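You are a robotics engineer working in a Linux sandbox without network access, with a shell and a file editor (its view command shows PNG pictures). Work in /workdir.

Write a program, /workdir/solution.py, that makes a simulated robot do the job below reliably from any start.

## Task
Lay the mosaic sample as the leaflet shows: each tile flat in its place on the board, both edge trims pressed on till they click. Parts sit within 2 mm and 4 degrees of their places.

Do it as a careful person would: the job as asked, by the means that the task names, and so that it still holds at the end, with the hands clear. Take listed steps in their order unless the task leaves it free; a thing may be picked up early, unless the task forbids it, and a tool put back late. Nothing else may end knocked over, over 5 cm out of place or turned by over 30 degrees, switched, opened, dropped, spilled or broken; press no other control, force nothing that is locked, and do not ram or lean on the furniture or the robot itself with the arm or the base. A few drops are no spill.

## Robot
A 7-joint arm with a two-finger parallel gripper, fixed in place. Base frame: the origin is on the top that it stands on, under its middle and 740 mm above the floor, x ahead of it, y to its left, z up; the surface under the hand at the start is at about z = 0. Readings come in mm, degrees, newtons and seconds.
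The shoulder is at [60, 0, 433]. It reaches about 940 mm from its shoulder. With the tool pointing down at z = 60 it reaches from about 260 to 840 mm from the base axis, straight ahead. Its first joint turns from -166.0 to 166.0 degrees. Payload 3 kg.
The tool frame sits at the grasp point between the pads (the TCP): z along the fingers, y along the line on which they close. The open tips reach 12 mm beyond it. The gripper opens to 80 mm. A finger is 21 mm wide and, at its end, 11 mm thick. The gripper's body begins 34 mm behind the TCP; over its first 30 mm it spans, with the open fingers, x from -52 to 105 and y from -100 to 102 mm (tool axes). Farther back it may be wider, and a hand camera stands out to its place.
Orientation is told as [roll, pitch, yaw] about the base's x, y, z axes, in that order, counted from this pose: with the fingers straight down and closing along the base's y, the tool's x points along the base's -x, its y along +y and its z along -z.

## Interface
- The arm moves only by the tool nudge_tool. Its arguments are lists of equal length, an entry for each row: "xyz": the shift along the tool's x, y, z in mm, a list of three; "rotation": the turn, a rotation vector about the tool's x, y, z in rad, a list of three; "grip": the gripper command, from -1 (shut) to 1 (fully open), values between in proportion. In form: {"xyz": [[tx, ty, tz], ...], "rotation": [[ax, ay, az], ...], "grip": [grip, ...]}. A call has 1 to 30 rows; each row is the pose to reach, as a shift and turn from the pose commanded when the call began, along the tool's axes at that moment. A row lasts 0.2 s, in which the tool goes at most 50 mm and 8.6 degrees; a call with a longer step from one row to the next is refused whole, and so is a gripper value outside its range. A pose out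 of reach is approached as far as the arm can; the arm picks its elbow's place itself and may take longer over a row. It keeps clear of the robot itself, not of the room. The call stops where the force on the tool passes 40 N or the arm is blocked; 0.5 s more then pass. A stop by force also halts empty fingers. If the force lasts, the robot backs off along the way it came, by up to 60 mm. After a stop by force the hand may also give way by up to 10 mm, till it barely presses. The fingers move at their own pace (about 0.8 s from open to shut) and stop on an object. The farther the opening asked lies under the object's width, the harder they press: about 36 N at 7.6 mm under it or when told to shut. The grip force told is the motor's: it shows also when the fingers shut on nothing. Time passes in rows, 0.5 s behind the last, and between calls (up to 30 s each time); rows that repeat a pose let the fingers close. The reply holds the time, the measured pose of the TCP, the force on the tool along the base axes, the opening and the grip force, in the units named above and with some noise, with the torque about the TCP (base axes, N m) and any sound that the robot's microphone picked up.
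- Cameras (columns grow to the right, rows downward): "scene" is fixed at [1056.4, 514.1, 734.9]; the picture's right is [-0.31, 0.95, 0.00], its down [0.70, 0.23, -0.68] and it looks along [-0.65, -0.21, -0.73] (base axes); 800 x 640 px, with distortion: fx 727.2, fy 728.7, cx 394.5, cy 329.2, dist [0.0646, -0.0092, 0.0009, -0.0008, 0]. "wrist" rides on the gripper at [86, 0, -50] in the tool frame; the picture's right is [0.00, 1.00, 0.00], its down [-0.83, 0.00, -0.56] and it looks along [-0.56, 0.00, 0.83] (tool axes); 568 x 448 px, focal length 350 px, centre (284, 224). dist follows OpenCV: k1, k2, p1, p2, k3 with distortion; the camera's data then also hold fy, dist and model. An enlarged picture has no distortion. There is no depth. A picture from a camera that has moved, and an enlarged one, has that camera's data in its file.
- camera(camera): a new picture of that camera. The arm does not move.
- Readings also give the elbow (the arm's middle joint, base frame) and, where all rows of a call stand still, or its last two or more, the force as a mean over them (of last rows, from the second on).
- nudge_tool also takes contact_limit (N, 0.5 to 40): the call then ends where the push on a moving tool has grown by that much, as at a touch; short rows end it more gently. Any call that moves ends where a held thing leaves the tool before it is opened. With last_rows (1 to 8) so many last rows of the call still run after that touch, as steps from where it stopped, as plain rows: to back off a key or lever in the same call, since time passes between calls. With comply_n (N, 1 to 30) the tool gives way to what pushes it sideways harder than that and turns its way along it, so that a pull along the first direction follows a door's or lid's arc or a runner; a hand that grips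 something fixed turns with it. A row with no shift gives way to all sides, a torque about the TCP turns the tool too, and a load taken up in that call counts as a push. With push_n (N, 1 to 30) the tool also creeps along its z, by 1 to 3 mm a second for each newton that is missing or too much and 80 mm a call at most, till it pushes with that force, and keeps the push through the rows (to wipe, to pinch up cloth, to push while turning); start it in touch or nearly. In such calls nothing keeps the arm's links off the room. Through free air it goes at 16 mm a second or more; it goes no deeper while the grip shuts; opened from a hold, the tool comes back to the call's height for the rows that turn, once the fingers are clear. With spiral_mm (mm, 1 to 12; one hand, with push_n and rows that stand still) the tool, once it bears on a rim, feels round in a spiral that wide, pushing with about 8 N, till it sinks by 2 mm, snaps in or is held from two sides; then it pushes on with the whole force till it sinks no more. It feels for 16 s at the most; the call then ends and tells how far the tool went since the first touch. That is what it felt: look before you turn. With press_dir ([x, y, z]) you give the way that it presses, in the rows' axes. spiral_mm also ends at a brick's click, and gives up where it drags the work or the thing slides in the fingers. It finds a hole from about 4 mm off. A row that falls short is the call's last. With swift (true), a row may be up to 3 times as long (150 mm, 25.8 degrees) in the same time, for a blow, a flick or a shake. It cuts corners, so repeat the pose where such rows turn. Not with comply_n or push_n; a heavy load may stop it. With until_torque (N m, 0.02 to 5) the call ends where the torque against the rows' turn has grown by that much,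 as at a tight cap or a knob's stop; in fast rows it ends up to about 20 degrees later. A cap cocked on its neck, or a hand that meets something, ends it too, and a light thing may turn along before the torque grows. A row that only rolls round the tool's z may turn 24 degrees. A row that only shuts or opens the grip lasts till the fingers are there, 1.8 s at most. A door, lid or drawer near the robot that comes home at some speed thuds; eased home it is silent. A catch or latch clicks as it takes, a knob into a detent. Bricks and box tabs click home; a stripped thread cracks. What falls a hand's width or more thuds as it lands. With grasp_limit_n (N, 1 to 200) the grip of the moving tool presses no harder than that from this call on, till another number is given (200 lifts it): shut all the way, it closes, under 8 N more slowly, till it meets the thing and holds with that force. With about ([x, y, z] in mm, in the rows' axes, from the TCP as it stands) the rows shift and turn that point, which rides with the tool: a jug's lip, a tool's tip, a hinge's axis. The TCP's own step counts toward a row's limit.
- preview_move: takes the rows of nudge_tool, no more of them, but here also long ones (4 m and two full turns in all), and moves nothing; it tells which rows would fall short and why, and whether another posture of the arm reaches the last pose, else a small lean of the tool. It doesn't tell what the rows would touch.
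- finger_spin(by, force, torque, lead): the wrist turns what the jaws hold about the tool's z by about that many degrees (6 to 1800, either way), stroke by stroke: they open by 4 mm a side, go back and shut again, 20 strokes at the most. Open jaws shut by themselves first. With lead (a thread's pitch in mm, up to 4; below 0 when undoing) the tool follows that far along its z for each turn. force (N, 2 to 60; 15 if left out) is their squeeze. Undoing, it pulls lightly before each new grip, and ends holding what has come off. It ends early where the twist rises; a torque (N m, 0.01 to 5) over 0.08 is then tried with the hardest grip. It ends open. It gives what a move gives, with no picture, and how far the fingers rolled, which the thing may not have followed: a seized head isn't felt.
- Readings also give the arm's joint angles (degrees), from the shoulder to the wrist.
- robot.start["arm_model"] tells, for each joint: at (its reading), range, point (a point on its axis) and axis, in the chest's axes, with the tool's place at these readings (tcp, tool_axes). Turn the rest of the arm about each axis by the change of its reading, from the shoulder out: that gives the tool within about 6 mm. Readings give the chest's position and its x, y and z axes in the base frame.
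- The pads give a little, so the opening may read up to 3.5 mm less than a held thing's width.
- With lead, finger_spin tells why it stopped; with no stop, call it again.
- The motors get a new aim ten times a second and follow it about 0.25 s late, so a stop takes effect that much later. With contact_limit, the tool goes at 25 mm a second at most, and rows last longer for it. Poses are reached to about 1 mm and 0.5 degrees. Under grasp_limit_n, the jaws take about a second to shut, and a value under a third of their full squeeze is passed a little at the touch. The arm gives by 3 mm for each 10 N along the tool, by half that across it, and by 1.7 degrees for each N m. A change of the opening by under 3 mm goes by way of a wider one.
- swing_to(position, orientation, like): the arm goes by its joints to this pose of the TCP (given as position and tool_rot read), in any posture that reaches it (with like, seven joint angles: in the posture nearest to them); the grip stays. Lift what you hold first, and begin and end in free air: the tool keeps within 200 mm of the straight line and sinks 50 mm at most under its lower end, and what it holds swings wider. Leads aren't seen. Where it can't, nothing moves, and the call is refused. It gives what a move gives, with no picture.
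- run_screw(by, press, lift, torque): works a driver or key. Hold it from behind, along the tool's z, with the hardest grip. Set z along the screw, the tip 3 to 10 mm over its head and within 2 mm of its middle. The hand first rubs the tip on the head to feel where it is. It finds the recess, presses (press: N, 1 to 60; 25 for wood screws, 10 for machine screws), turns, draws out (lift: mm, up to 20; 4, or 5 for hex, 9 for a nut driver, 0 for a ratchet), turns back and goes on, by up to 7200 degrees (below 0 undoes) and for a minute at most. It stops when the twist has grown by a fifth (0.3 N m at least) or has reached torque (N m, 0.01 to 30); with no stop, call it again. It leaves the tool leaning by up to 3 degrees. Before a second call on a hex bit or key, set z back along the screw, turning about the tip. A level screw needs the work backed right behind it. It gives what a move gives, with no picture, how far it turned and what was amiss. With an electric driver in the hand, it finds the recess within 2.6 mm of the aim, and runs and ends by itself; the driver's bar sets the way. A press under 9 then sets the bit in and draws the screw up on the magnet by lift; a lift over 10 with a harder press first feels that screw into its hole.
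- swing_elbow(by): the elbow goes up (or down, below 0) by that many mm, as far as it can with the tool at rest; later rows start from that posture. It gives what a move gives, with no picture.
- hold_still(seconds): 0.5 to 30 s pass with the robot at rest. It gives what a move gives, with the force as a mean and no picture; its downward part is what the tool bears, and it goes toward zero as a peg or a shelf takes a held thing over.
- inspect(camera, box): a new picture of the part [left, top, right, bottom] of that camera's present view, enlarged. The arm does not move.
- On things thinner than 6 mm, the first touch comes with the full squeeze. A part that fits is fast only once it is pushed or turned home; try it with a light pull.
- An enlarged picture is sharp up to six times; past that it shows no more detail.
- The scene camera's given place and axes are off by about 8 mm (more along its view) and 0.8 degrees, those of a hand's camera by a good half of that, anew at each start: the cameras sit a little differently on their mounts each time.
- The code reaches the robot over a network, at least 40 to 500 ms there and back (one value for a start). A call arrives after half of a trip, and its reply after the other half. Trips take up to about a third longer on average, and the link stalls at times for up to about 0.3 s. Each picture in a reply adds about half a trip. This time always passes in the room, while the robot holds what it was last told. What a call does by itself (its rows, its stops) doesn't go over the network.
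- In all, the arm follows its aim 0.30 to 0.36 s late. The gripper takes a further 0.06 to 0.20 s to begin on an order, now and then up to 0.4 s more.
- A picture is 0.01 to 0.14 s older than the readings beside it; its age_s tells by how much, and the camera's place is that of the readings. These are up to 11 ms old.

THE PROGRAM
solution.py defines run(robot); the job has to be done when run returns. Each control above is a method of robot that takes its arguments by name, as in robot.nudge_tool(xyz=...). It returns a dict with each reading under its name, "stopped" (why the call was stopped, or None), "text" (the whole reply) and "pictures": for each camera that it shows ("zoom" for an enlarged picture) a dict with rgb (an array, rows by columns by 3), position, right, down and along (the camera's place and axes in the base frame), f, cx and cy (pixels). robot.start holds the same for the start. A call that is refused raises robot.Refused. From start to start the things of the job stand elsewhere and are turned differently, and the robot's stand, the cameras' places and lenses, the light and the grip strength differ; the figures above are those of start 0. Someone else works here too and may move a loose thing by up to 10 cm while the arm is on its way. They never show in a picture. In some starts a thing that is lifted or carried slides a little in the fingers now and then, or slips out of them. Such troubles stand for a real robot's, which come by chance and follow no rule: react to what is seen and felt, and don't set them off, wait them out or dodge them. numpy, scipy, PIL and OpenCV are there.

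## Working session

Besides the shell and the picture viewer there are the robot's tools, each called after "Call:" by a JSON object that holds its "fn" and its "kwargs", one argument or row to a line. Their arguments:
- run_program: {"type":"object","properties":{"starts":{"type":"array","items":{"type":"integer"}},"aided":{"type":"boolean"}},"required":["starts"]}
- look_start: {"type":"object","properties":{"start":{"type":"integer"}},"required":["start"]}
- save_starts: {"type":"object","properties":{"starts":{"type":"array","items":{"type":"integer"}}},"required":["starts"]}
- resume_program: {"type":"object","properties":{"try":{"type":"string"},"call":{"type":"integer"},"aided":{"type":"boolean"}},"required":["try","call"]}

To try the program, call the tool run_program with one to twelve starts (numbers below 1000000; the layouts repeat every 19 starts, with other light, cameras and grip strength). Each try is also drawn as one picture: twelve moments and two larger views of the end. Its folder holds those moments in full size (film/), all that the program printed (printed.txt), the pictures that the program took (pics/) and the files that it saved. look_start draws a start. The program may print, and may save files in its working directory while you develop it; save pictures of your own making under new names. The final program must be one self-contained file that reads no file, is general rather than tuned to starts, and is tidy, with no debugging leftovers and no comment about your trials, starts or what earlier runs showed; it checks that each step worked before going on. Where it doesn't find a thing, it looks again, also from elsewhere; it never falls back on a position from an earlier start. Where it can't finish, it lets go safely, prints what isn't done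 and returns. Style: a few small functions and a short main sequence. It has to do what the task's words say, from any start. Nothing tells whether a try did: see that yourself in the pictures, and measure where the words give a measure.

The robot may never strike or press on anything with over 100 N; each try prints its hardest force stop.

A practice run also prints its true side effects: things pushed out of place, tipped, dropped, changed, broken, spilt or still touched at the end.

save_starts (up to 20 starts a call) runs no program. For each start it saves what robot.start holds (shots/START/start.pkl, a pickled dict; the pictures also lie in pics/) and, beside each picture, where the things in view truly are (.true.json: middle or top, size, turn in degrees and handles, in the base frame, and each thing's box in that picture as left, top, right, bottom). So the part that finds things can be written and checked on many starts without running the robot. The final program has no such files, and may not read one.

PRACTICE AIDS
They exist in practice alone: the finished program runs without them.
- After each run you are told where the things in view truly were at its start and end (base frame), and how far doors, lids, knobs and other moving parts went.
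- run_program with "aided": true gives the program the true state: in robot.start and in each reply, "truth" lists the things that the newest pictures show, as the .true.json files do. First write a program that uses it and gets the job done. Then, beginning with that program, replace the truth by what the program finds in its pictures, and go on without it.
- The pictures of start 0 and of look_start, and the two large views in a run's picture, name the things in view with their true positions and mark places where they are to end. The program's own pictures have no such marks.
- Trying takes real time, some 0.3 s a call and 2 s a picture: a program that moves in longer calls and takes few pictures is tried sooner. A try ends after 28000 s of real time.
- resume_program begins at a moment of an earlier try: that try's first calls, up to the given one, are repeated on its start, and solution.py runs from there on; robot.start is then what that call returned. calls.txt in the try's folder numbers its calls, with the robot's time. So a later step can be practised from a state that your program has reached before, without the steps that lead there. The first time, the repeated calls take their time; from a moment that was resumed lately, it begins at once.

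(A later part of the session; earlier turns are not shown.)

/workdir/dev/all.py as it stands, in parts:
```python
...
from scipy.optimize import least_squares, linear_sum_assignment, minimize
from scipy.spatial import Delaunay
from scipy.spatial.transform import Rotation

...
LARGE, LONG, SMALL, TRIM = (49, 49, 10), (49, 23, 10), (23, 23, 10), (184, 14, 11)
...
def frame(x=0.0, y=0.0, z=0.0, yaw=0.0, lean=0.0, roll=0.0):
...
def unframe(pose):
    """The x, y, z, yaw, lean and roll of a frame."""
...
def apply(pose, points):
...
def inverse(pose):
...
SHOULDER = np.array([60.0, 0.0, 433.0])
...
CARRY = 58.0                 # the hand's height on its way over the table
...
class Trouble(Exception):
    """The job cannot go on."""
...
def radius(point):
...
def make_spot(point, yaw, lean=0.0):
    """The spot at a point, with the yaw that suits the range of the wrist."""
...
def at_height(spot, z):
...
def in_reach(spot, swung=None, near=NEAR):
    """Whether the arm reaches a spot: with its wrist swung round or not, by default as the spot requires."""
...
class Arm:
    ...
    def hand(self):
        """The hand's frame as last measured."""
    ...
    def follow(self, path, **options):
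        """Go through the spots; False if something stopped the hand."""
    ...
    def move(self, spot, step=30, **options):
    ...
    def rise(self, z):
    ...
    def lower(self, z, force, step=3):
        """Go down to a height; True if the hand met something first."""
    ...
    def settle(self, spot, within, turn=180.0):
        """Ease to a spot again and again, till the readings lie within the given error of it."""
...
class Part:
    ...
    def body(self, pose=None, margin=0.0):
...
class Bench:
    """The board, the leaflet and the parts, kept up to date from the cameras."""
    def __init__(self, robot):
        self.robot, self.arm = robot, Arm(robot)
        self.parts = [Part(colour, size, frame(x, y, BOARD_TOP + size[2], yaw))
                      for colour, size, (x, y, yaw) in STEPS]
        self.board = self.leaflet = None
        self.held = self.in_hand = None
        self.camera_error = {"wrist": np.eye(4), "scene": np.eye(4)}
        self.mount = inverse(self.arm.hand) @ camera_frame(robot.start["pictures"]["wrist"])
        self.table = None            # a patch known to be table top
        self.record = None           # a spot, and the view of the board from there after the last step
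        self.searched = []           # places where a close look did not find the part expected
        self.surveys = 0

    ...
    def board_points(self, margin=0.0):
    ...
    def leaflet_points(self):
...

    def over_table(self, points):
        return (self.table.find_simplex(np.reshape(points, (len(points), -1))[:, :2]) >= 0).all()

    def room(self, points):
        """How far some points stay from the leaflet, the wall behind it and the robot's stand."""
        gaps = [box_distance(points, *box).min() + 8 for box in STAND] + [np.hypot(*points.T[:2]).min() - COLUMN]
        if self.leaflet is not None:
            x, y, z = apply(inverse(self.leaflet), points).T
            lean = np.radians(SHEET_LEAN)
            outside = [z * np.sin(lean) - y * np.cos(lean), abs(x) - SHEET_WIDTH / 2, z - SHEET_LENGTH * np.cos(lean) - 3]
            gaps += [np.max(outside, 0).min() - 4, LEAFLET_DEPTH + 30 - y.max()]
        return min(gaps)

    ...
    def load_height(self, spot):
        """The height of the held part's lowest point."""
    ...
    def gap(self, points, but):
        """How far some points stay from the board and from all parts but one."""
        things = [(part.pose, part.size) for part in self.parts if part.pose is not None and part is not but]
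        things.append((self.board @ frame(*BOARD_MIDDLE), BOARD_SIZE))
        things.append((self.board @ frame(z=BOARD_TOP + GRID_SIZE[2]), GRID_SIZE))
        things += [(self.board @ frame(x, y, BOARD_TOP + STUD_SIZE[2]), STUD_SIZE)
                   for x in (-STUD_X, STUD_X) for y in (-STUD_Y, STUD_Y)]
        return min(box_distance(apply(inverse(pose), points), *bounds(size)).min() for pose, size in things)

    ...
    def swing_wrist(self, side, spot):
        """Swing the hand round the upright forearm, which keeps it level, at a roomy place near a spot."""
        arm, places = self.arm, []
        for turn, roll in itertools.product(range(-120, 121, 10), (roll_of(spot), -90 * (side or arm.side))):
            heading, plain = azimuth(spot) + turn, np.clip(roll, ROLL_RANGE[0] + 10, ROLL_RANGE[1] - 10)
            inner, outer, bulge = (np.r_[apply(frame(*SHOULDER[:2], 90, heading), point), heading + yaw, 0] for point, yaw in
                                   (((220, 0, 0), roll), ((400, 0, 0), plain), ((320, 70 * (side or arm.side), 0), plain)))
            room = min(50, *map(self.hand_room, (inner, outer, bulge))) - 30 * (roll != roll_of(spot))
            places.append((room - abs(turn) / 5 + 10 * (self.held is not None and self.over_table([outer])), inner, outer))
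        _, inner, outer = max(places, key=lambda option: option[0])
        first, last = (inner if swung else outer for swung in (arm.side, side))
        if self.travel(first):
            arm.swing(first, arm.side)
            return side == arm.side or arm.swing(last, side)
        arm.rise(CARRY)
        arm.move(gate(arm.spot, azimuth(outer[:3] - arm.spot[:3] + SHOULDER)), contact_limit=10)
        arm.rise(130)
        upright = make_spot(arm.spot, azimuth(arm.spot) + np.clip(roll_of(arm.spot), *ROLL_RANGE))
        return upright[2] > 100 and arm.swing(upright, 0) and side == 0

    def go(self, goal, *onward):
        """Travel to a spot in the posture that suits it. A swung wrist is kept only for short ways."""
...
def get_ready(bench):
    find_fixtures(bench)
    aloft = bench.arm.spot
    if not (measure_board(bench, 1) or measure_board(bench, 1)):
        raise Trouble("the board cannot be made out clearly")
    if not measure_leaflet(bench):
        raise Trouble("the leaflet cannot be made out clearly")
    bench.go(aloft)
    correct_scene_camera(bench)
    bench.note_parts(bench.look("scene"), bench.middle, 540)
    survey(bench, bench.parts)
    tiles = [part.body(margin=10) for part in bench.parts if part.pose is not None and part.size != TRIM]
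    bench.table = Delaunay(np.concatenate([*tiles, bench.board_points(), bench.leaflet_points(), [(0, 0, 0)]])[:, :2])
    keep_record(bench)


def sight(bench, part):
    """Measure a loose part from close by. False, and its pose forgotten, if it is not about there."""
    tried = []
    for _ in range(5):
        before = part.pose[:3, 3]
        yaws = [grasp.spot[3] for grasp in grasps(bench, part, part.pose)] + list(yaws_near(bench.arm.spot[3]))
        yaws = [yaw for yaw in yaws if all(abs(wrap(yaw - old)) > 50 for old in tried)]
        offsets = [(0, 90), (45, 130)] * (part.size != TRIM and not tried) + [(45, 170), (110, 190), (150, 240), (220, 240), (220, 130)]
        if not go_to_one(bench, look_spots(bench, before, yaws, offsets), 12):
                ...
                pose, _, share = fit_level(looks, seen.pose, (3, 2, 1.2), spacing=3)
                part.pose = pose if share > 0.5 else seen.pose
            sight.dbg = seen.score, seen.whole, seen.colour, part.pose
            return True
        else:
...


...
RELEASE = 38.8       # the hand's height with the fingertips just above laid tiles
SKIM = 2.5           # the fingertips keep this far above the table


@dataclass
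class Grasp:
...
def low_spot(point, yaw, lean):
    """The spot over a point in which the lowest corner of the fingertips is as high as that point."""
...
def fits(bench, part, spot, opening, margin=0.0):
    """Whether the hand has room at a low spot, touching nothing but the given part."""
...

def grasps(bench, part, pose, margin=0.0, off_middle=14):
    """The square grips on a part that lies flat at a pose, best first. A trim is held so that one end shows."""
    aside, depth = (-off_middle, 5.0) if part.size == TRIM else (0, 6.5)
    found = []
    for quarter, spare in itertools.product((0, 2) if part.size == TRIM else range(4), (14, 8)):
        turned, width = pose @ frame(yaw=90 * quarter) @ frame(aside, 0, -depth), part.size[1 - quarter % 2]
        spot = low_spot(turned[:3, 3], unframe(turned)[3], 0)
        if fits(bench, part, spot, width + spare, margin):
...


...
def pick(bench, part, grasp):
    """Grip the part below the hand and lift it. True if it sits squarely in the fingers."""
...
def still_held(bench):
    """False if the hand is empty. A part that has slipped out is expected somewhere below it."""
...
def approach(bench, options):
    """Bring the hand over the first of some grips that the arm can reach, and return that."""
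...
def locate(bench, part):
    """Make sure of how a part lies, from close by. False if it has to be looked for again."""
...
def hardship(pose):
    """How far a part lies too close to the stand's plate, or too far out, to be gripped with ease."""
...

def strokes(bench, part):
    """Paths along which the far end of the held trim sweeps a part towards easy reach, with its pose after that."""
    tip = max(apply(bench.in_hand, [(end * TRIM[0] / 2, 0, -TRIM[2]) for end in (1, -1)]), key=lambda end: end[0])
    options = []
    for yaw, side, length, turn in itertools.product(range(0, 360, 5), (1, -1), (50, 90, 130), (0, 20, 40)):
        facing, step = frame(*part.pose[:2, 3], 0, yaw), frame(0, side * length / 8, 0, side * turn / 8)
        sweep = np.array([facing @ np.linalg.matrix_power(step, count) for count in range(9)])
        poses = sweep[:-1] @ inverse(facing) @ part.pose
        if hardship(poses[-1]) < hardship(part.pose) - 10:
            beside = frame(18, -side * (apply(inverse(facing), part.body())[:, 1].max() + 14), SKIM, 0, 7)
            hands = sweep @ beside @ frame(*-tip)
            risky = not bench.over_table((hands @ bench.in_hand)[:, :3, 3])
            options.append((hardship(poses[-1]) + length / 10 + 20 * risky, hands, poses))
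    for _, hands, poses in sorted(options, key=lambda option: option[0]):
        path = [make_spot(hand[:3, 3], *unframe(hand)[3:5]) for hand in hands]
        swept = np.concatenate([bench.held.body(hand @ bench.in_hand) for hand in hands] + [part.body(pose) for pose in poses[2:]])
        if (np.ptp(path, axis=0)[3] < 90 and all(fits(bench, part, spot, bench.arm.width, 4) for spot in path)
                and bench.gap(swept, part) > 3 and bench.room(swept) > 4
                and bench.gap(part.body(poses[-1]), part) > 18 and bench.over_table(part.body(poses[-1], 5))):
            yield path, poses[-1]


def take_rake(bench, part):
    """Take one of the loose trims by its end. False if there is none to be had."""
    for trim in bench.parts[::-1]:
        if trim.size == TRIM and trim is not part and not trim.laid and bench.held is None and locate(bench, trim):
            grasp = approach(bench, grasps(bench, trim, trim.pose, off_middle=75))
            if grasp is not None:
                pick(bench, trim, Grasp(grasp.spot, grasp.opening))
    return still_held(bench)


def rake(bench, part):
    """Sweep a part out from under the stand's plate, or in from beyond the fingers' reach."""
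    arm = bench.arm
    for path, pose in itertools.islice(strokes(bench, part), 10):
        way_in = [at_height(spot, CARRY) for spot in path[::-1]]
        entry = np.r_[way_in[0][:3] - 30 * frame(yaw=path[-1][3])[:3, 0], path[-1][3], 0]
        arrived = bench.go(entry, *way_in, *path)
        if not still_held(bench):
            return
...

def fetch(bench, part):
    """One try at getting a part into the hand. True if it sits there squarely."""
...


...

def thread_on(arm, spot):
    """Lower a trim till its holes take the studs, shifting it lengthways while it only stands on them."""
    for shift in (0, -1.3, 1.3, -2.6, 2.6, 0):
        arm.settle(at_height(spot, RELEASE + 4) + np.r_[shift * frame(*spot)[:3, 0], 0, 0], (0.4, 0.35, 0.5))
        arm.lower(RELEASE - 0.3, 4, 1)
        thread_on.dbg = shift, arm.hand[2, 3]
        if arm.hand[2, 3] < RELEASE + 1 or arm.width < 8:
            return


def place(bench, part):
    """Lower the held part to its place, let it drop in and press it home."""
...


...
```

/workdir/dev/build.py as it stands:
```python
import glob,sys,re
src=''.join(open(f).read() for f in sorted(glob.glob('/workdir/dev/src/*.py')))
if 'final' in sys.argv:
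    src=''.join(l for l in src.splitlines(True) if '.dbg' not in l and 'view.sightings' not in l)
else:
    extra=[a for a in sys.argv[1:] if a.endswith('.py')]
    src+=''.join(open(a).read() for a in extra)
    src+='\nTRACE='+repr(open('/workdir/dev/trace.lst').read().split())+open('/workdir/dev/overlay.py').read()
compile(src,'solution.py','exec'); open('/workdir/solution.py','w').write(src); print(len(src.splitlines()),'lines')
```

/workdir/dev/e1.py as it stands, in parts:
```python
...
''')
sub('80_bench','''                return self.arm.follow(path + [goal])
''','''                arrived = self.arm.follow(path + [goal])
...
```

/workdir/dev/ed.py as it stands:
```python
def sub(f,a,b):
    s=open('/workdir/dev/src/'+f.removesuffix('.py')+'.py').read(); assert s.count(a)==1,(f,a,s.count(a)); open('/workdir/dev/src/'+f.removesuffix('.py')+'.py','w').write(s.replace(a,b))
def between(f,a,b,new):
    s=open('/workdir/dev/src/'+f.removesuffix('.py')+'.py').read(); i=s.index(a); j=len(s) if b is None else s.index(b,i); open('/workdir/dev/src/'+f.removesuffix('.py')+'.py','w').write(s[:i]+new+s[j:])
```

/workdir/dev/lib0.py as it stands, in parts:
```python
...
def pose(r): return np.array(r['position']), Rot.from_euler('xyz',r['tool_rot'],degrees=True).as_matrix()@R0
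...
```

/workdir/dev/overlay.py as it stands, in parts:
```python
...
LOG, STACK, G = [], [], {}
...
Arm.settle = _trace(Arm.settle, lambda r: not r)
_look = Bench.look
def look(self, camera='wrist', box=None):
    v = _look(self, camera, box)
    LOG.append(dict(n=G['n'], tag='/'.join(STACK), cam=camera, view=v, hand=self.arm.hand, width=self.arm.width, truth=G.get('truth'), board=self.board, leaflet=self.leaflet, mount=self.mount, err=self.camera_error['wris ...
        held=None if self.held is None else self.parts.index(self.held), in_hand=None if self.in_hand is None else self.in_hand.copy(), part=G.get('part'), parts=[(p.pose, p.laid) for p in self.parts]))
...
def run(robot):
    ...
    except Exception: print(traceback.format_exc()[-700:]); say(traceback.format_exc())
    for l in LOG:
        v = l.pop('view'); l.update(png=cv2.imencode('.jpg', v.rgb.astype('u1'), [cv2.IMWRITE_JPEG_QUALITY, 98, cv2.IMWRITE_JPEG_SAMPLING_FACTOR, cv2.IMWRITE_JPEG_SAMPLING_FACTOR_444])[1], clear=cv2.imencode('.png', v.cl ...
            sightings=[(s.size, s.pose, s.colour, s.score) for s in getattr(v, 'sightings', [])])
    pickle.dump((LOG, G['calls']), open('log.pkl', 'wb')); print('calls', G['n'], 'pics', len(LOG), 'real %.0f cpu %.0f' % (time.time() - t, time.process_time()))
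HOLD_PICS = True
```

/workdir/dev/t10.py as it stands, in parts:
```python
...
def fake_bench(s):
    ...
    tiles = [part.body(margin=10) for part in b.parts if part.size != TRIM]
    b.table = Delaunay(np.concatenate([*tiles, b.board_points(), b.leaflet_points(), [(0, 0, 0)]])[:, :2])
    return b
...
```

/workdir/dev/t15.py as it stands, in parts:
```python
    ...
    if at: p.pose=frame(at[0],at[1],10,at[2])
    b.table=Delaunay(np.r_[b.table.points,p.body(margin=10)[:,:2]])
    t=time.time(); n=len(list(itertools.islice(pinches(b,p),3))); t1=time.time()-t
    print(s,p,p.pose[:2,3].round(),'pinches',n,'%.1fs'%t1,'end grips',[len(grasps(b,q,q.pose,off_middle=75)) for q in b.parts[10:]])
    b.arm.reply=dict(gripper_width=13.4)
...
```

View /workdir/v/a.png

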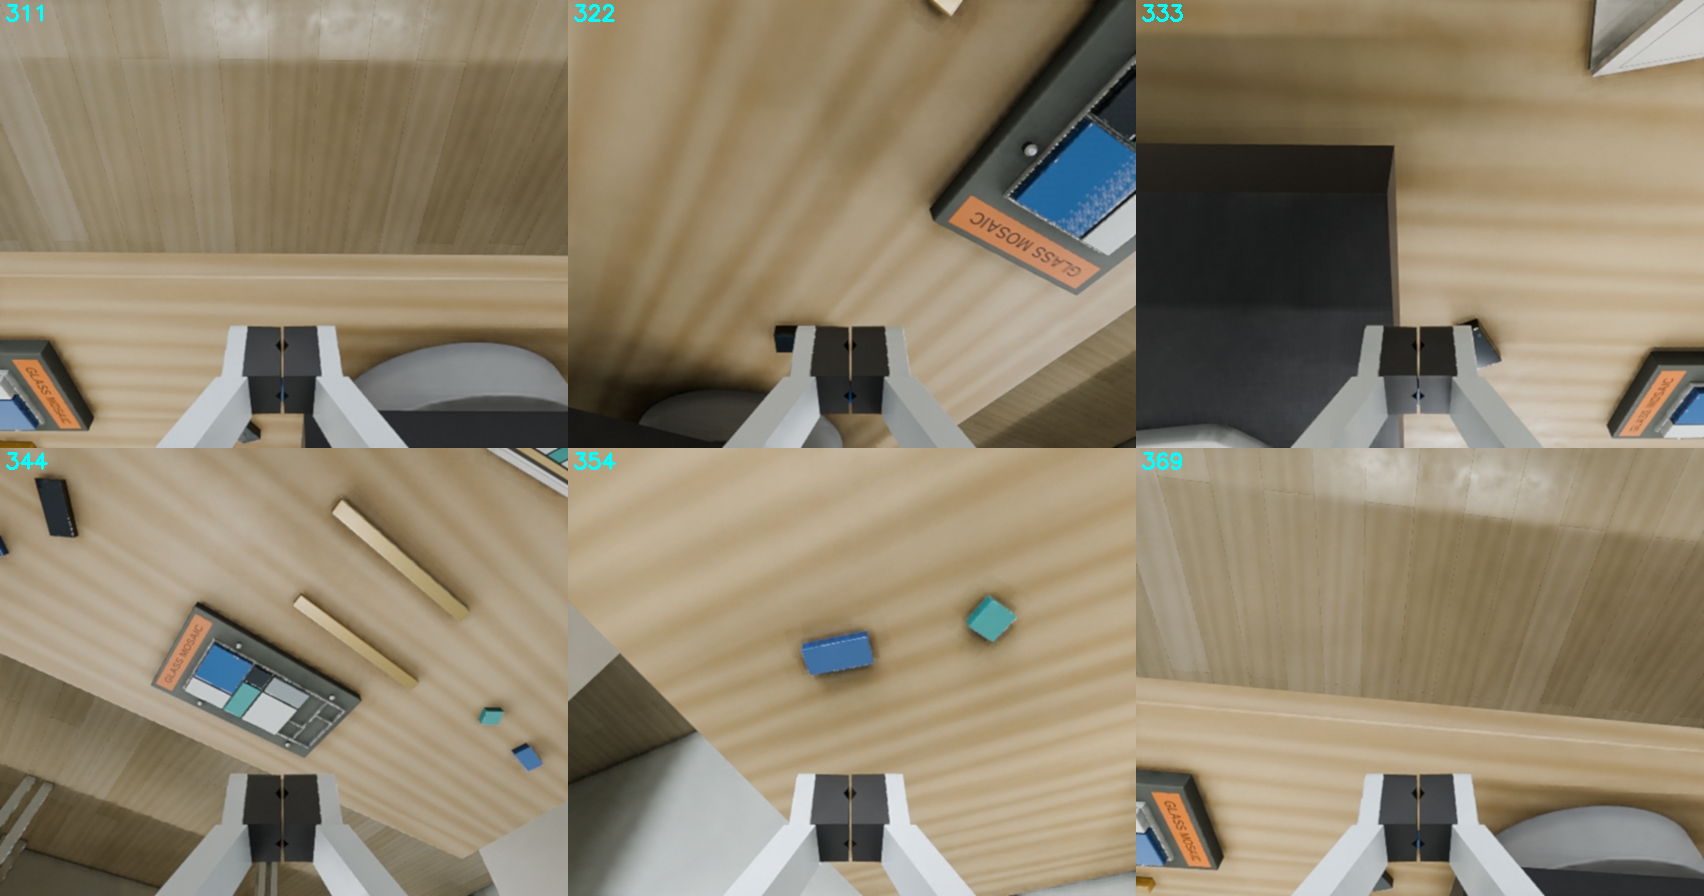

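```bash
cd /workdir/dev; python3 - <<'E'
from ed import *
sub('85_look','''    tried = []
    for _ in range(5):''','''    bench.arm.opening, tried = 80, []
    for _ in range(5):''')
sub('85_look','''                part.pose = pose if share > 0.5 else seen.pose
''','''                part.pose = pose if share > 0.5 else seen.pose
                bench.table = np.r_[bench.table, part.body(margin=10)]
''')
sub('85_look','''    bench.table = Delaunay(np.concatenate([*tiles, bench.board_points(), bench.leaflet_points(), [(0, 0, 0)]])[:, :2])
''','''    bench.table = np.concatenate([*tiles, bench.board_points(), bench.leaflet_points(), [(0, 0, 0)]])
''')
sub('10_kit','from scipy.spatial import Delaunay\n','')
sub('80_bench','self.table = None            # a patch known to be table top','self.table = None            # points known to lie over the table')
between('80_bench','    def over_table(self, points):','    def room(','''    def over_table(self, points):
        """Whether points surely lie over the table, a rectangle that runs about along the leaflet."""
        turns = np.radians(unframe(self.leaflet)[3] + np.add.outer((0, 90, 180, 270), range(-12, 13, 6)).ravel())
        known, asked = ((np.asarray(some)[:, :2] @ [np.cos(turns), np.sin(turns)]).max(0) for some in (self.table, points))
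        return (asked <= known).all()

''')
sub('80_bench','''        things = [(part.pose, part.size) for part in self.parts if part.pose is not None and part is not but]
''','''        things = [(part.pose, part.size) for part in self.parts if part.pose is not None and part not in (but, self.held)]
''')
sub('80_bench','from the board and from all parts but one.','from the board and from all parts that lie about, but one.')
sub('90_job','''            beside = frame(18, -side * (apply(inverse(facing), part.body())[:, 1].max() + 14), SKIM, 0, 7)
            hands = sweep @ beside @ frame(*-tip)
            risky = not bench.over_table((hands @ bench.in_hand)[:, :3, 3])
            options.append((hardship(poses[-1]) + length / 10 + 20 * risky, hands, poses))
''','''            beside = -side * (apply(inverse(facing), part.body())[:, 1].max() + 14)
            for lean in (7, 12):
                hands = sweep @ frame(18, beside, SKIM, 0, lean) @ frame(*-tip)
                risky = not bench.over_table((hands @ bench.in_hand)[:, :3, 3])
                options.append((hardship(poses[-1]) + length / 10 + 20 * risky + lean, hands, poses))
''')
s=open('overlay.py').read()
a=s.index("    for l in LOG:\n        v = l.pop"); b=s.index("    pickle.dump")
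s=s[:a]+"    _pack(LOG)\n"+s[b:]
s=s.replace("_look = Bench.look\n",'''def _pack(items):
    for l in items:
        if 'view' not in l: continue
        v = l.pop('view'); l.update(png=cv2.imencode('.jpg', v.rgb.astype('u1'), [cv2.IMWRITE_JPEG_QUALITY, 98, cv2.IMWRITE_JPEG_SAMPLING_FACTOR, cv2.IMWRITE_JPEG_SAMPLING_FACTOR_444])[1], clear=cv2.imencode('.png', v.clear.astype('u1'))[1], f=v.focal, c=v.centre, camera=v.camera,
            sightings=[(s.size, s.pose, s.colour, s.score) for s in getattr(v, 'sightings', [])])
_look = Bench.look
''').replace("    v = _look(self, camera, box)\n","    _pack(LOG); v = _look(self, camera, box)\n")
s=s.replace("'real %.0f cpu %.0f' % (time.time() - t, time.process_time())","'real %.0f cpu %.0f mem %d' % (time.time() - t, time.process_time(), __import__('resource').getrusage(0).ru_maxrss / 1000)")
open('overlay.py','w').write(s)
for f in ('t10.py','t15.py'):
    s=open(f).read()
    s=s.replace("Delaunay(np.concatenate([*tiles, b.board_points(), b.leaflet_points(), [(0, 0, 0)]])[:, :2])","np.concatenate([*tiles, b.board_points(), b.leaflet_points(), [(0, 0, 0)]])").replace("Delaunay(np.r_[b.table.points,p.body(margin=10)[:,:2]])","np.r_[b.table,p.body(margin=10)]").replace("cases=[","cases=[(4,1,(875,-382,-9)),(12,8,(900,-340,0)),(10,9,(540,730,0)),")
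    open(f,'w').write(s)
E
python3 t15.py 2>&1
```

```text
4 blue large tile [ 875. -382.] pinches 0 2.0s end grips [2, 2]
   NONE
12 blue long tile [ 900. -340.] pinches 0 1.4s end grips [0, 4]
   NONE
10 teal small tile [540. 730.] pinches 0 0.8s end grips [4, 2]
    [517. 583.  41.  70.   7.] [489. 609.  41. 110.   7.] roll 18 55 -> [428. 740.] (0, 0) 2.1s
    [483. 601.  41. 100.   7.] [480. 628.  41. 140.   7.] roll 45 84 -> [358. 707.] (0, 3) 0.8s
18 blue small tile [157. -47.] pinches 0 1.0s end grips [4, 4]
    [ 153. -195.   41.  100.    7.] [ 281. -173.   41.  100.    7.] roll 165 138 -> [269. -27.] (8, 3) 0.7s
8 white long tile [176. 157.] pinches 0 2.7s end grips [4, 2]
    [276. 268.  41. 215.   7.] [294. 231.  41. 235.   7.] roll 164 190 -> [229.  99.] (2, 3) 3.0s
16 white long tile [147. -34.] pinches 0 1.3s end grips [4, 4]
    [ 266. -124.   41.  155.    7.] [266. -85.  41. 115.   7.] roll 186 137 -> [219.  52.] (0, 3) 1.8s
16 teal long tile [140. 100.] pinches 0 2.7s end grips [4, 4]
    [243. 206.  41. 215.   7.] [290. 142.  41. 235.   7.] roll 167 203 -> [217.  16.] (0, 3) 1.6s
5 teal long tile [ 100. -130.] pinches 0 2.9s end grips [2, 4]
    [  -6. -237.   41.   60.    7.] [  34. -250.   41.   40.    7.] roll 166 136 -> [ 162. -178.] (0, 3) 6.1s
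13 grey long tile [ 40. 200.] pinches 0 2.8s end grips [4, 0]
    [ 38. 351.  41. 255.   7.] [115. 327.  41. 275.   7.] roll 161 195 -> [152. 185.] (0, 0) 8.5s
    [227. 310.  55. 225.  12.] [284. 252.  55. 245.  12.] roll 163 197 -> [242. 116.] (0, 3) 2.8s
7 white long tile [120. 170.] pinches 0 2.7s end grips [4, 2]
    [118. 321.  41. 255.   7.] [244. 287.  41. 255.   7.] roll 175 198 -> [230. 141.] (2, 3) 1.1s
17 teal small tile [ 930. -140.] pinches 0 0.8s end grips [4, 4]
    [ 783. -154.   41.   -5.    7.] [ 798. -121.   41.   35.    7.] roll 7 44 -> [911. -30.] (0, 0) 2.4s
    [ 798. -125.   41.   30.    7.] [792. -89.  41.  70.   7.] roll 40 77 -> [831.  50.] (0, 0) 1.9s
   NONE
9 black small tile [760. 580.] pinches 0 0.8s end grips [3, 2]
   NONE
11 white long tile [135. -60.] pinches 0 1.3s end grips [4, 0]
    [ 198. -197.   41.  130.    7.] [ 258. -143.   41.  110.    7.] roll 185 146 -> [231.   1.] (0, 3) 1.4s
```

```bash
cd /workdir/dev; cat > t16.py <<'E'
from t10 import *
import collections
for s,i,at in [(4,1,(875,-382,-9)),(12,8,(900,-340,0)),(9,3,(760,580,20)),(17,9,(831,50,0))]:
    bench=b=fake_bench(s)
    for p in b.parts[:i]: p.laid=True; p.pose=b.board@p.place
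    part=p=b.parts[i]; p.pose=frame(at[0],at[1],10,at[2]); b.table=np.r_[b.table,p.body(margin=10)]
    b.held=b.parts[11]; b.in_hand=frame(75,0,-7); b.arm.reply=dict(gripper_width=13.4); tip=np.array([167,0,-18.]); cnt=collections.Counter()
    for yaw, side, length, turn in itertools.product(range(0, 360, 5), (1, -1), (50, 90, 130), (0, 20, 40,60)):
        facing, step = frame(*part.pose[:2, 3], 0, yaw), frame(0, side * length / 8, 0, side * turn / 8)
        sweep = np.array([facing @ np.linalg.matrix_power(step, count) for count in range(9)])
        poses = sweep[:-1] @ inverse(facing) @ part.pose
        if hardship(poses[-1]) < hardship(part.pose) - 10:
            beside = -side * (apply(inverse(facing), part.body())[:, 1].max() + 14)
            for lean in (7, 12):
                hands = sweep @ frame(18, beside, SKIM, 0, lean) @ frame(*-tip)
                path = [make_spot(hand[:3, 3], *unframe(hand)[3:5]) for hand in hands]
                if not all(in_reach(q) for q in path): continue
                swept = np.concatenate([bench.held.body(hand @ bench.in_hand) for hand in hands] + [part.body(pose) for pose in poses[2:]])
                cnt[(side,all(fits(bench, part, spot, bench.arm.width, 4) for spot in path),bench.gap(swept, part) > 3,bench.gap(part.body(poses[-1]), part) > 18,bench.over_table(part.body(poses[-1], 5)),bench.over_table(poses[-1:,:3,3]))]+=1
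    print(s,radius(at),{''.join(str(int(x)) for x in k):v for k,v in cnt.items()})
E
python3 t16.py
```

```text
4 900.082773971372 {}
12 906.2008607367353 {}
9 909.0654541890809 {}
17 772.6195700343087 {}
```

```bash
cd /workdir/dev; python3 - <<'E'
from ed import *
sub('90_job','''def grasps(bench, part, pose, margin=0.0, off_middle=14):
    """The square grips on a part that lies flat at a pose, best first. A trim is held so that one end shows."""
    aside, depth = (-off_middle, 5.0) if part.size == TRIM else (0, 6.5)
''','''def grasps(bench, part, pose, margin=0.0, hold=None):
    """The square grips on a part that lies flat at a pose, best first. A trim is held so that one end shows."""
    aside, depth, lean = hold or ((-14, 5.0, 0) if part.size == TRIM else (0, 6.5, 0))
''')
sub('90_job','spot = low_spot(turned[:3, 3], unframe(turned)[3], 0)','spot = low_spot(turned[:3, 3], unframe(turned)[3], lean)')
between('90_job','def strokes(bench, part):','def fetch','''def strokes(bench, part):
    """Paths along which the far end of the held trim sweeps a part towards easy reach, with its pose after that."""
    ends = (bench.in_hand @ frame(yaw=yaw) @ frame(TRIM[0] / 2, 0, -TRIM[2]) for yaw in (0, 180))
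    tip, options = max(ends, key=lambda end: end[0, 3]), []
    for yaw, side, length, turn in itertools.product(range(0, 360, 5), (1, -1), (50, 90, 130), (0, 20, 40)):
        facing, step = frame(*part.pose[:2, 3], 0, yaw), frame(0, side * length / 8, 0, side * turn / 8)
        sweep = np.array([facing @ np.linalg.matrix_power(step, count) for count in range(9)])
        poses = sweep[:-1] @ inverse(facing) @ part.pose
        if hardship(poses[-1]) < hardship(part.pose) - 10:
            beside = -side * (apply(inverse(facing), part.body())[:, 1].max() + 14)
            hands = sweep @ frame(18, beside, SKIM, 0, RAKE_SLOPE) @ inverse(tip)
            risky = not bench.over_table((hands @ bench.in_hand)[:, :3, 3])
            options.append((hardship(poses[-1]) + length / 10 + 20 * risky, hands, poses))
    for _, hands, poses in sorted(options, key=lambda option: option[0]):
        path = [make_spot(hand[:3, 3], *unframe(hand)[3:5]) for hand in hands]
        if np.ptp(path, axis=0)[3] < 90 and all(fits(bench, part, spot, bench.arm.width, 4) for spot in path):
            swept = np.concatenate([*map(bench.held.body, hands @ bench.in_hand), *map(part.body, poses[2:])])
            if (bench.gap(swept, part) > 3 and bench.room(swept) > 4
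                    and bench.gap(part.body(poses[-1]), part) > 18 and bench.over_table(part.body(poses[-1], 5))):
                yield path, poses[-1]


def take_rake(bench, part):
    """Take a loose trim by its end, leaning back from it if the part lies far out. False if there is none."""
    leans = (-20, -12, 0) if radius(part.pose[:3, 3]) > 600 else (0,)
    for trim in bench.parts[::-1]:
        if trim.size == TRIM and trim is not part and not trim.laid and bench.held is None and locate(bench, trim):
            grasp = approach(bench, (grasp for lean in leans for grasp in grasps(bench, trim, trim.pose, 0, (-75, 7.5, lean))))
            if grasp is not None:
                pick(bench, trim, Grasp(grasp.spot, grasp.opening))
    return still_held(bench)


def rake(bench, part):
    """Sweep a part out from under the stand's plate, or in from beyond the fingers' reach."""
    arm = bench.arm
    for path, pose in itertools.islice(strokes(bench, part), 10):
        way_in = [at_height(spot, CARRY) for spot in path[::-1]]
        entry = way_in[0] - np.r_[30 * frame(yaw=path[-1][3])[:3, 0], 0, RAKE_SLOPE]
        arrived = bench.go(entry, *way_in, *path)
        if not still_held(bench):
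            return
        if arrived:
            if arm.move(way_in[0]) and arm.follow(way_in, contact_limit=8):
                arm.lower(path[0][2], 4)
                part.pose = pose if arm.follow(path, contact_limit=8) else part.pose
                arm.rise(CARRY)
            arm.move(entry, 15, contact_limit=8)
            return


''')
sub('90_job','''SKIM = 2.5           # the fingertips keep this far above the table
''','''SKIM = 2.5           # the fingertips keep this far above the table
RAKE_SLOPE = 7       # a trim that serves as a rake slopes, so that only its far end is low
''')
sub('80_bench','''        arm, places = self.arm, []
''','''        arm, places, z = self.arm, [], max(90, 60 - self.load_height(np.zeros(5)))
''')
sub('80_bench','frame(*SHOULDER[:2], 90, heading)','frame(*SHOULDER[:2], z, heading)')
between('90_job','def thread_on(arm, spot):','def place(','''def thread_on(arm, spot):
    """Lower a trim till its holes take the studs, shifting it lengthways while it only stands on them."""
    for shift in (0, -1.5, 1.5, -3, 3, 0):
        arm.settle(at_height(spot, RELEASE + 4) + np.r_[shift * frame(*spot)[:3, 0], 0, 0], (0.4, 0.35, 0.5))
        arm.lower(RELEASE - 2.5, 8, 1)
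        thread_on.dbg = shift, arm.hand[2, 3]
        if arm.hand[2, 3] < RELEASE + 0.3 or arm.width < 8:
            return


''')
s=open('t15.py').read()
s=s.replace("off_middle=75","hold=(-75,7.5,-20 if radius(p.pose[:3,3])>600 else 0)").replace("b.in_hand=frame(75,0,-7)","b.in_hand=inverse(frame(*low_spot(np.array([-75,0,-7.5]),0,-20 if radius(p.pose[:3,3])>600 else 0)))")
open('t15.py','w').write(s)
E
python3 t15.py 2>&1
cat > x_thr.py <<'E'

_lay0 = lay
def lay(bench, part):
    if part.size == TRIM or part in bench.parts[4:6]: _lay0(bench, part)
def check_work(bench): raise Trouble('dev end')
_thr = thread_on
def thread_on(arm, spot):
    out = []
    for dx, dy in [(4,0),(-4,0),(3,0),(-3,0),(2,0),(-2,0),(1,0),(-1,0),(0,2),(0,-2),(0,1),(0,-1),(0,0)]:
        arm.settle(at_height(spot, RELEASE + 4) + np.r_[frame(*spot)[:3, :2] @ (dx, dy), 0, 0], (0.4, 0.35, 0.5))
        r = arm.lower(RELEASE - 2.5, 8, 1); out.append('%d,%d:%.1f%s' % (dx, dy, arm.hand[2, 3], 'S' * r))
    print(' '.join(out))
E
python3 build.py x_thr.py
```

```text
4 blue large tile [ 875. -382.] pinches 0 1.9s end grips [0, 0]
    [ 729. -424.   41.   -0.  -13.] [ 733. -343.   41.   20.  -13.] roll 32 47 -> [ 860. -270.] (0, 3) 2.4s
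12 blue long tile [ 900. -340.] pinches 0 1.4s end grips [0, 4]
    [ 754. -366.   41.   -0.  -13.] [ 767. -332.   41.   40.  -13.] roll 28 65 -> [ 871. -232.] (0, 0) 1.8s
    [ 739. -302.   41.   15.  -13.] [ 746. -263.   41.   55.  -13.] roll 39 76 -> [ 815. -135.] (0, 3) 0.5s
10 teal small tile [540. 730.] pinches 0 0.8s end grips [4, 2]
    [579. 587.  41.  95. -13.] [544. 597.  41. 135. -13.] roll 46 84 -> [435. 692.] (0, 3) 0.4s
18 blue small tile [157. -47.] pinches 0 1.0s end grips [4, 4]
    [ 153. -196.   38.  100.    7.] [ 281. -173.   38.  100.    7.] roll 165 138 -> [269. -27.] (8, 3) 0.5s
8 white long tile [176. 157.] pinches 0 2.6s end grips [4, 2]
    [276. 268.  38. 215.   7.] [294. 231.  38. 235.   7.] roll 164 190 -> [229.  99.] (2, 3) 1.5s
16 white long tile [147. -34.] pinches 0 1.3s end grips [4, 4]
    [ 266. -124.   38.  155.    7.] [266. -86.  38. 115.   7.] roll 186 138 -> [219.  52.] (0, 3) 1.2s
16 teal long tile [140. 100.] pinches 0 2.5s end grips [4, 4]
    [244. 206.  38. 215.   7.] [291. 142.  38. 235.   7.] roll 167 203 -> [217.  16.] (0, 3) 1.0s
5 teal long tile [ 100. -130.] pinches 0 2.6s end grips [2, 4]
    [  -6. -237.   38.   60.    7.] [  33. -250.   38.   40.    7.] roll 166 136 -> [ 162. -178.] (0, 3) 3.3s
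13 grey long tile [ 40. 200.] pinches 0 2.6s end grips [4, 0]
    [ 38. 351.  38. 255.   7.] [115. 328.  38. 275.   7.] roll 161 195 -> [152. 185.] (0, 0) 5.0s
    [298. 153.  38. 180.   7.] [282. 188.  38. 140.   7.] roll 147 100 -> [181. 293.] (2, 3) 1.4s
7 white long tile [120. 170.] pinches 0 2.6s end grips [4, 2]
    [118. 321.  38. 255.   7.] [244. 288.  38. 255.   7.] roll 175 198 -> [230. 141.] (2, 3) 0.8s
17 teal small tile [ 930. -140.] pinches 0 0.8s end grips [4, 4]
    [ 810. -228.   41.   25.  -13.] [ 809. -190.   41.   65.  -13.] roll 42 79 -> [858. -54.] (0, 3) 0.5s
9 black small tile [760. 580.] pinches 0 0.8s end grips [2, 2]
    [726. 435.  41.  65. -13.] [653. 469.  41.  85. -13.] roll 32 47 -> [652. 614.] (0, 0) 1.4s
    [506. 644.  41.  -0. -13.] [506. 564.  41. -20. -13.] roll -55 -72 -> [637. 502.] (6, 3) 0.4s
11 white long tile [135. -60.] pinches 0 1.3s end grips [4, 0]
    [ 198. -198.   38.  130.    7.] [ 258. -144.   38.  110.    7.] roll 185 146 -> [231.   1.] (0, 3) 1.0s
1694 lines
```

Call:
{"fn": "run_program", "kwargs": {
  "starts": [93,79,78],
  "aided": true
}}

```text
start 93: the program ran to its end; ended at 600 s after 392 calls; force stops 0; side effects: none; picture: runs/036_start93/film.png
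truly, at the start (base frame, mm): sample board middle [470.0, -247.0, 11.0], turned 4.0 degrees; large mosaic tile middle [761.0, -185.0, 5.0], turned -40.0 degrees; long mosaic tile middle [290.0, -305.0, 5.0], turned 5.0 degrees; small mosaic tile middle [508.0, -16.0, 5.0], turned 177.0 degrees; long mosaic tile middle [158.0, -197.0, 5.0], turned 102.0 degrees; long mosaic tile middle [686.0, -139.0, 5.0], turned -176.0 degrees; large mosaic tile middle [298.0, -212.0, 5.0], turned -13.0 degrees; long mosaic tile middle [176.0, -323.0, 5.0], turned -104.0 degrees; small mosaic tile middle [630.0, -18.0, 5.0], turned 6.0 degrees; small mosaic tile middle [847.0, -128.0, 5.0], turned -50.0 degrees; long mosaic tile middle [699.0, -308.0, 5.0], turned 78.0 degrees; edge trim middle [382.0, -113.0, 6.0], turned -5.0 degrees; edge trim middle [505.0, -66.0, 6.0], turned -2.0 degrees; leaflet middle [580.0, 143.0, 133.0], turned -4.0 degrees
truly, at the end (base frame, mm): sample board middle [468.0, -247.0, 11.0], turned 3.0 degrees; long mosaic tile middle [290.0, -305.0, 5.0], turned 5.0 degrees; small mosaic tile middle [508.0, -16.0, 5.0], turned 177.0 degrees; long mosaic tile middle [158.0, -197.0, 5.0], turned 102.0 degrees; long mosaic tile middle [492.0, -220.0, 21.0], turned -177.0 degrees; large mosaic tile middle [494.0, -258.0, 21.0], turned 3.0 degrees; long mosaic tile middle [176.0, -323.0, 5.0], turned -104.0 degrees; small mosaic tile middle [630.0, -18.0, 5.0], turned 6.0 degrees; long mosaic tile middle [699.0, -308.0, 5.0], turned 78.0 degrees; edge trim middle [478.0, -198.0, 22.0], turned -177.0 degrees; edge trim middle [483.0, -294.0, 22.0], turned 3.0 degrees; leaflet middle [580.0, 143.0, 133.0], turned -4.0 degrees
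4,0:39.2S -4,0:40.2S 3,0:38.5S -3,0:40.2S 2,0:37.9 -2,0:40.1S 1,0:37.9 -1,0:39.2 0,2:39.4S 0,-2:39.8S 0,1:37.9 0,-1:39.6S 0,0:37.8
4,0:39.4S -4,0:39.3S 3,0:39.4S -3,0:39.6S 2,0:38.9 -2,0:39.3 1,0:38.8S -1,0:38.1 0,2:38.6 0,-2:39.1S 0,1:38.0 0,-1:39.1S 0,0:38.1
Stopped: dev end
Not laid: white long tile, blue large tile, teal long tile, black small tile, blue small tile, black long tile, blue long tile, teal small tile
calls 392 pics 47 real 371 cpu 11 mem 190

start 79: the program ran to its end; ended at 503 s after 342 calls; force stops 0; side effects: none; picture: runs/036_start79/film.png
truly, at the start (base frame, mm): sample board middle [476.0, 285.0, 11.0], turned 45.0 degrees; large mosaic tile middle [474.0, 528.0, 5.0], turned -2.0 degrees; long mosaic tile middle [389.0, 102.0, 5.0], turned -72.0 degrees; small mosaic tile middle [691.0, 468.0, 5.0], turned 25.0 degrees; long mosaic tile middle [246.0, 86.0, 5.0], turned -175.0 degrees; long mosaic tile middle [555.0, 463.0, 5.0], turned 109.0 degrees; large mosaic tile middle [331.0, 184.0, 5.0], turned 45.0 degrees; long mosaic tile middle [305.0, 14.0, 5.0], turned -172.0 degrees; small mosaic tile middle [196.0, 336.0, 5.0], turned 58.0 degrees; small mosaic tile middle [675.0, 519.0, 5.0], turned 108.0 degrees; long mosaic tile middle [596.0, 246.0, 5.0], turned 180.0 degrees; edge trim middle [381.0, 345.0, 6.0], turned 31.0 degrees; edge trim middle [346.0, 447.0, 6.0], turned 41.0 degrees; leaflet middle [231.0, 581.0, 133.0], turned 47.0 degrees
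truly, at the end (base frame, mm): sample board middle [476.0, 285.0, 11.0], turned 45.0 degrees; large mosaic tile middle [474.0, 528.0, 5.0], turned -2.0 degrees; long mosaic tile middle [389.0, 102.0, 5.0], turned -72.0 degrees; small mosaic tile middle [691.0, 468.0, 5.0], turned 25.0 degrees; long mosaic tile middle [246.0, 86.0, 5.0], turned -175.0 degrees; long mosaic tile middle [475.0, 321.0, 21.0], turned 45.0 degrees; large mosaic tile middle [503.0, 293.0, 21.0], turned 45.0 degrees; long mosaic tile middle [305.0, 14.0, 5.0], turned -172.0 degrees; small mosaic tile middle [196.0, 336.0, 5.0], turned 58.0 degrees; small mosaic tile middle [675.0, 519.0, 5.0], turned 108.0 degrees; long mosaic tile middle [596.0, 246.0, 5.0], turned 180.0 degrees; edge trim middle [450.0, 328.0, 22.0], turned 45.0 degrees; edge trim middle [518.0, 260.0, 22.0], turned 45.0 degrees; leaflet middle [231.0, 581.0, 133.0], turned 47.0 degrees
4,0:40.0S -4,0:39.5S 3,0:39.7S -3,0:39.7S 2,0:38.8 -2,0:39.6S 1,0:37.8 -1,0:39.7S 0,2:39.2S 0,-2:39.5S 0,1:38.5 0,-1:39.3S 0,0:38.8
4,0:40.4S -4,0:40.3S 3,0:40.3S -3,0:40.4S 2,0:40.3S -2,0:40.4S 1,0:38.1S -1,0:38.1S 0,2:40.0S 0,-2:40.1S 0,1:37.8 0,-1:39.0 0,0:37.9
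Stopped: dev end
Not laid: white long tile, blue large tile, teal long tile, black small tile, blue small tile, black long tile, blue long tile, teal small tile
calls 342 pics 36 real 314 cpu 8 mem 199

start 78: the program ran to its end; ended at 503 s after 372 calls; force stops 0; side effects: none; picture: runs/036_start78/film.png
truly, at the start (base frame, mm): sample board middle [563.0, -194.0, 11.0], turned 3.0 degrees; large mosaic tile middle [846.0, -112.0, 5.0], turned 118.0 degrees; long mosaic tile middle [532.0, 31.0, 5.0], turned -21.0 degrees; small mosaic tile middle [704.0, -290.0, 5.0], turned -2.0 degrees; long mosaic tile middle [413.0, -247.0, 5.0], turned 85.0 degrees; long mosaic tile middle [808.0, -258.0, 5.0], turned 90.0 degrees; large mosaic tile middle [351.0, -115.0, 5.0], turned 15.0 degrees; long mosaic tile middle [289.0, -150.0, 5.0], turned 84.0 degrees; small mosaic tile middle [339.0, -264.0, 5.0], turned -44.0 degrees; small mosaic tile middle [640.0, -79.0, 5.0], turned -18.0 degrees; long mosaic tile middle [665.0, -7.0, 5.0], turned -58.0 degrees; edge trim middle [746.0, -150.0, 6.0], turned 76.0 degrees; edge trim middle [421.0, -36.0, 6.0], turned -15.0 degrees
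truly, at the end (base frame, mm): sample board middle [563.0, -194.0, 11.0], turned 3.0 degrees; large mosaic tile middle [846.0, -112.0, 5.0], turned 118.0 degrees; long mosaic tile middle [532.0, 31.0, 5.0], turned -21.0 degrees; small mosaic tile middle [704.0, -290.0, 5.0], turned -2.0 degrees; long mosaic tile middle [413.0, -247.0, 5.0], turned 85.0 degrees; long mosaic tile middle [587.0, -167.0, 21.0], turned 3.0 degrees; large mosaic tile middle [589.0, -206.0, 21.0], turned 3.0 degrees; long mosaic tile middle [289.0, -150.0, 5.0], turned 84.0 degrees; small mosaic tile middle [339.0, -264.0, 5.0], turned -44.0 degrees; small mosaic tile middle [640.0, -79.0, 5.0], turned -18.0 degrees; long mosaic tile middle [665.0, -7.0, 5.0], turned -58.0 degrees; edge trim middle [578.0, -242.0, 22.0], turned 3.0 degrees; edge trim middle [572.0, -146.0, 22.0], turned 3.0 degrees; leaflet middle [495.0, 196.0, 133.0], turned 6.0 degrees
4,0:39.9S -4,0:39.8S 3,0:39.9 -3,0:39.9S 2,0:40.1S -2,0:39.8S 1,0:39.2S -1,0:38.0 0,2:39.9S 0,-2:39.4S 0,1:39.7S 0,-1:37.9 0,0:37.9
4,0:39.7S -4,0:39.6S 3,0:39.5S -3,0:39.7S 2,0:38.7 -2,0:39.4S 1,0:37.9 -1,0:39.0 0,2:39.6S 0,-2:39.0 0,1:38.6S 0,-1:37.7 0,0:38.0
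Stopped: dev end
Not laid: white long tile, blue large tile, teal long tile, black small tile, blue small tile, black long tile, blue long tile, teal small tile
calls 372 pics 36 real 318 cpu 9 mem 180
```

```bash
cd /workdir/dev; python3 - <<'E'
from ed import *
between('90_job','def thread_on(arm, spot):','def place(','''def thread_on(arm, spot):
    """Lower a trim till its holes take the studs, shifting it a little while it only stands on them."""
    for shift in ((0, 0), (1.5, 0), (-1.5, 0), (0, 1), (0, -1), (3, 0), (-3, 0), (0, 0)):
        arm.settle(at_height(spot, RELEASE + 4) + np.r_[frame(*spot)[:3, :2] @ shift, 0, 0], (0.4, 0.35, 0.5))
        arm.lower(RELEASE - 2.5, 8, 1)
        thread_on.dbg = shift, arm.hand[2, 3]
        if arm.hand[2, 3] < RELEASE + 0.2 or arm.width < 8:
            break
    arm.rise(RELEASE)


''')
E
python3 build.py; python3 t11.py 16 | cut -c1-100
```

```text
1683 lines
16 wall from shoulder 519
   0 white long tile [222. -13.] r163 pinch n8 off [0. 0.] twist 15 lean 0 rel 164 open 67 room 10 -
   2 teal long tile [179. 125.] r173 pinch n8 off [-0.  0.] twist 0 lean -25 rel 139 open 37 room 8 
   7 black long tile [247. 225.] r293 pinch n8 off [ 0. -0.] twist 10 lean 0 rel 82 open 66 room 6 -
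```

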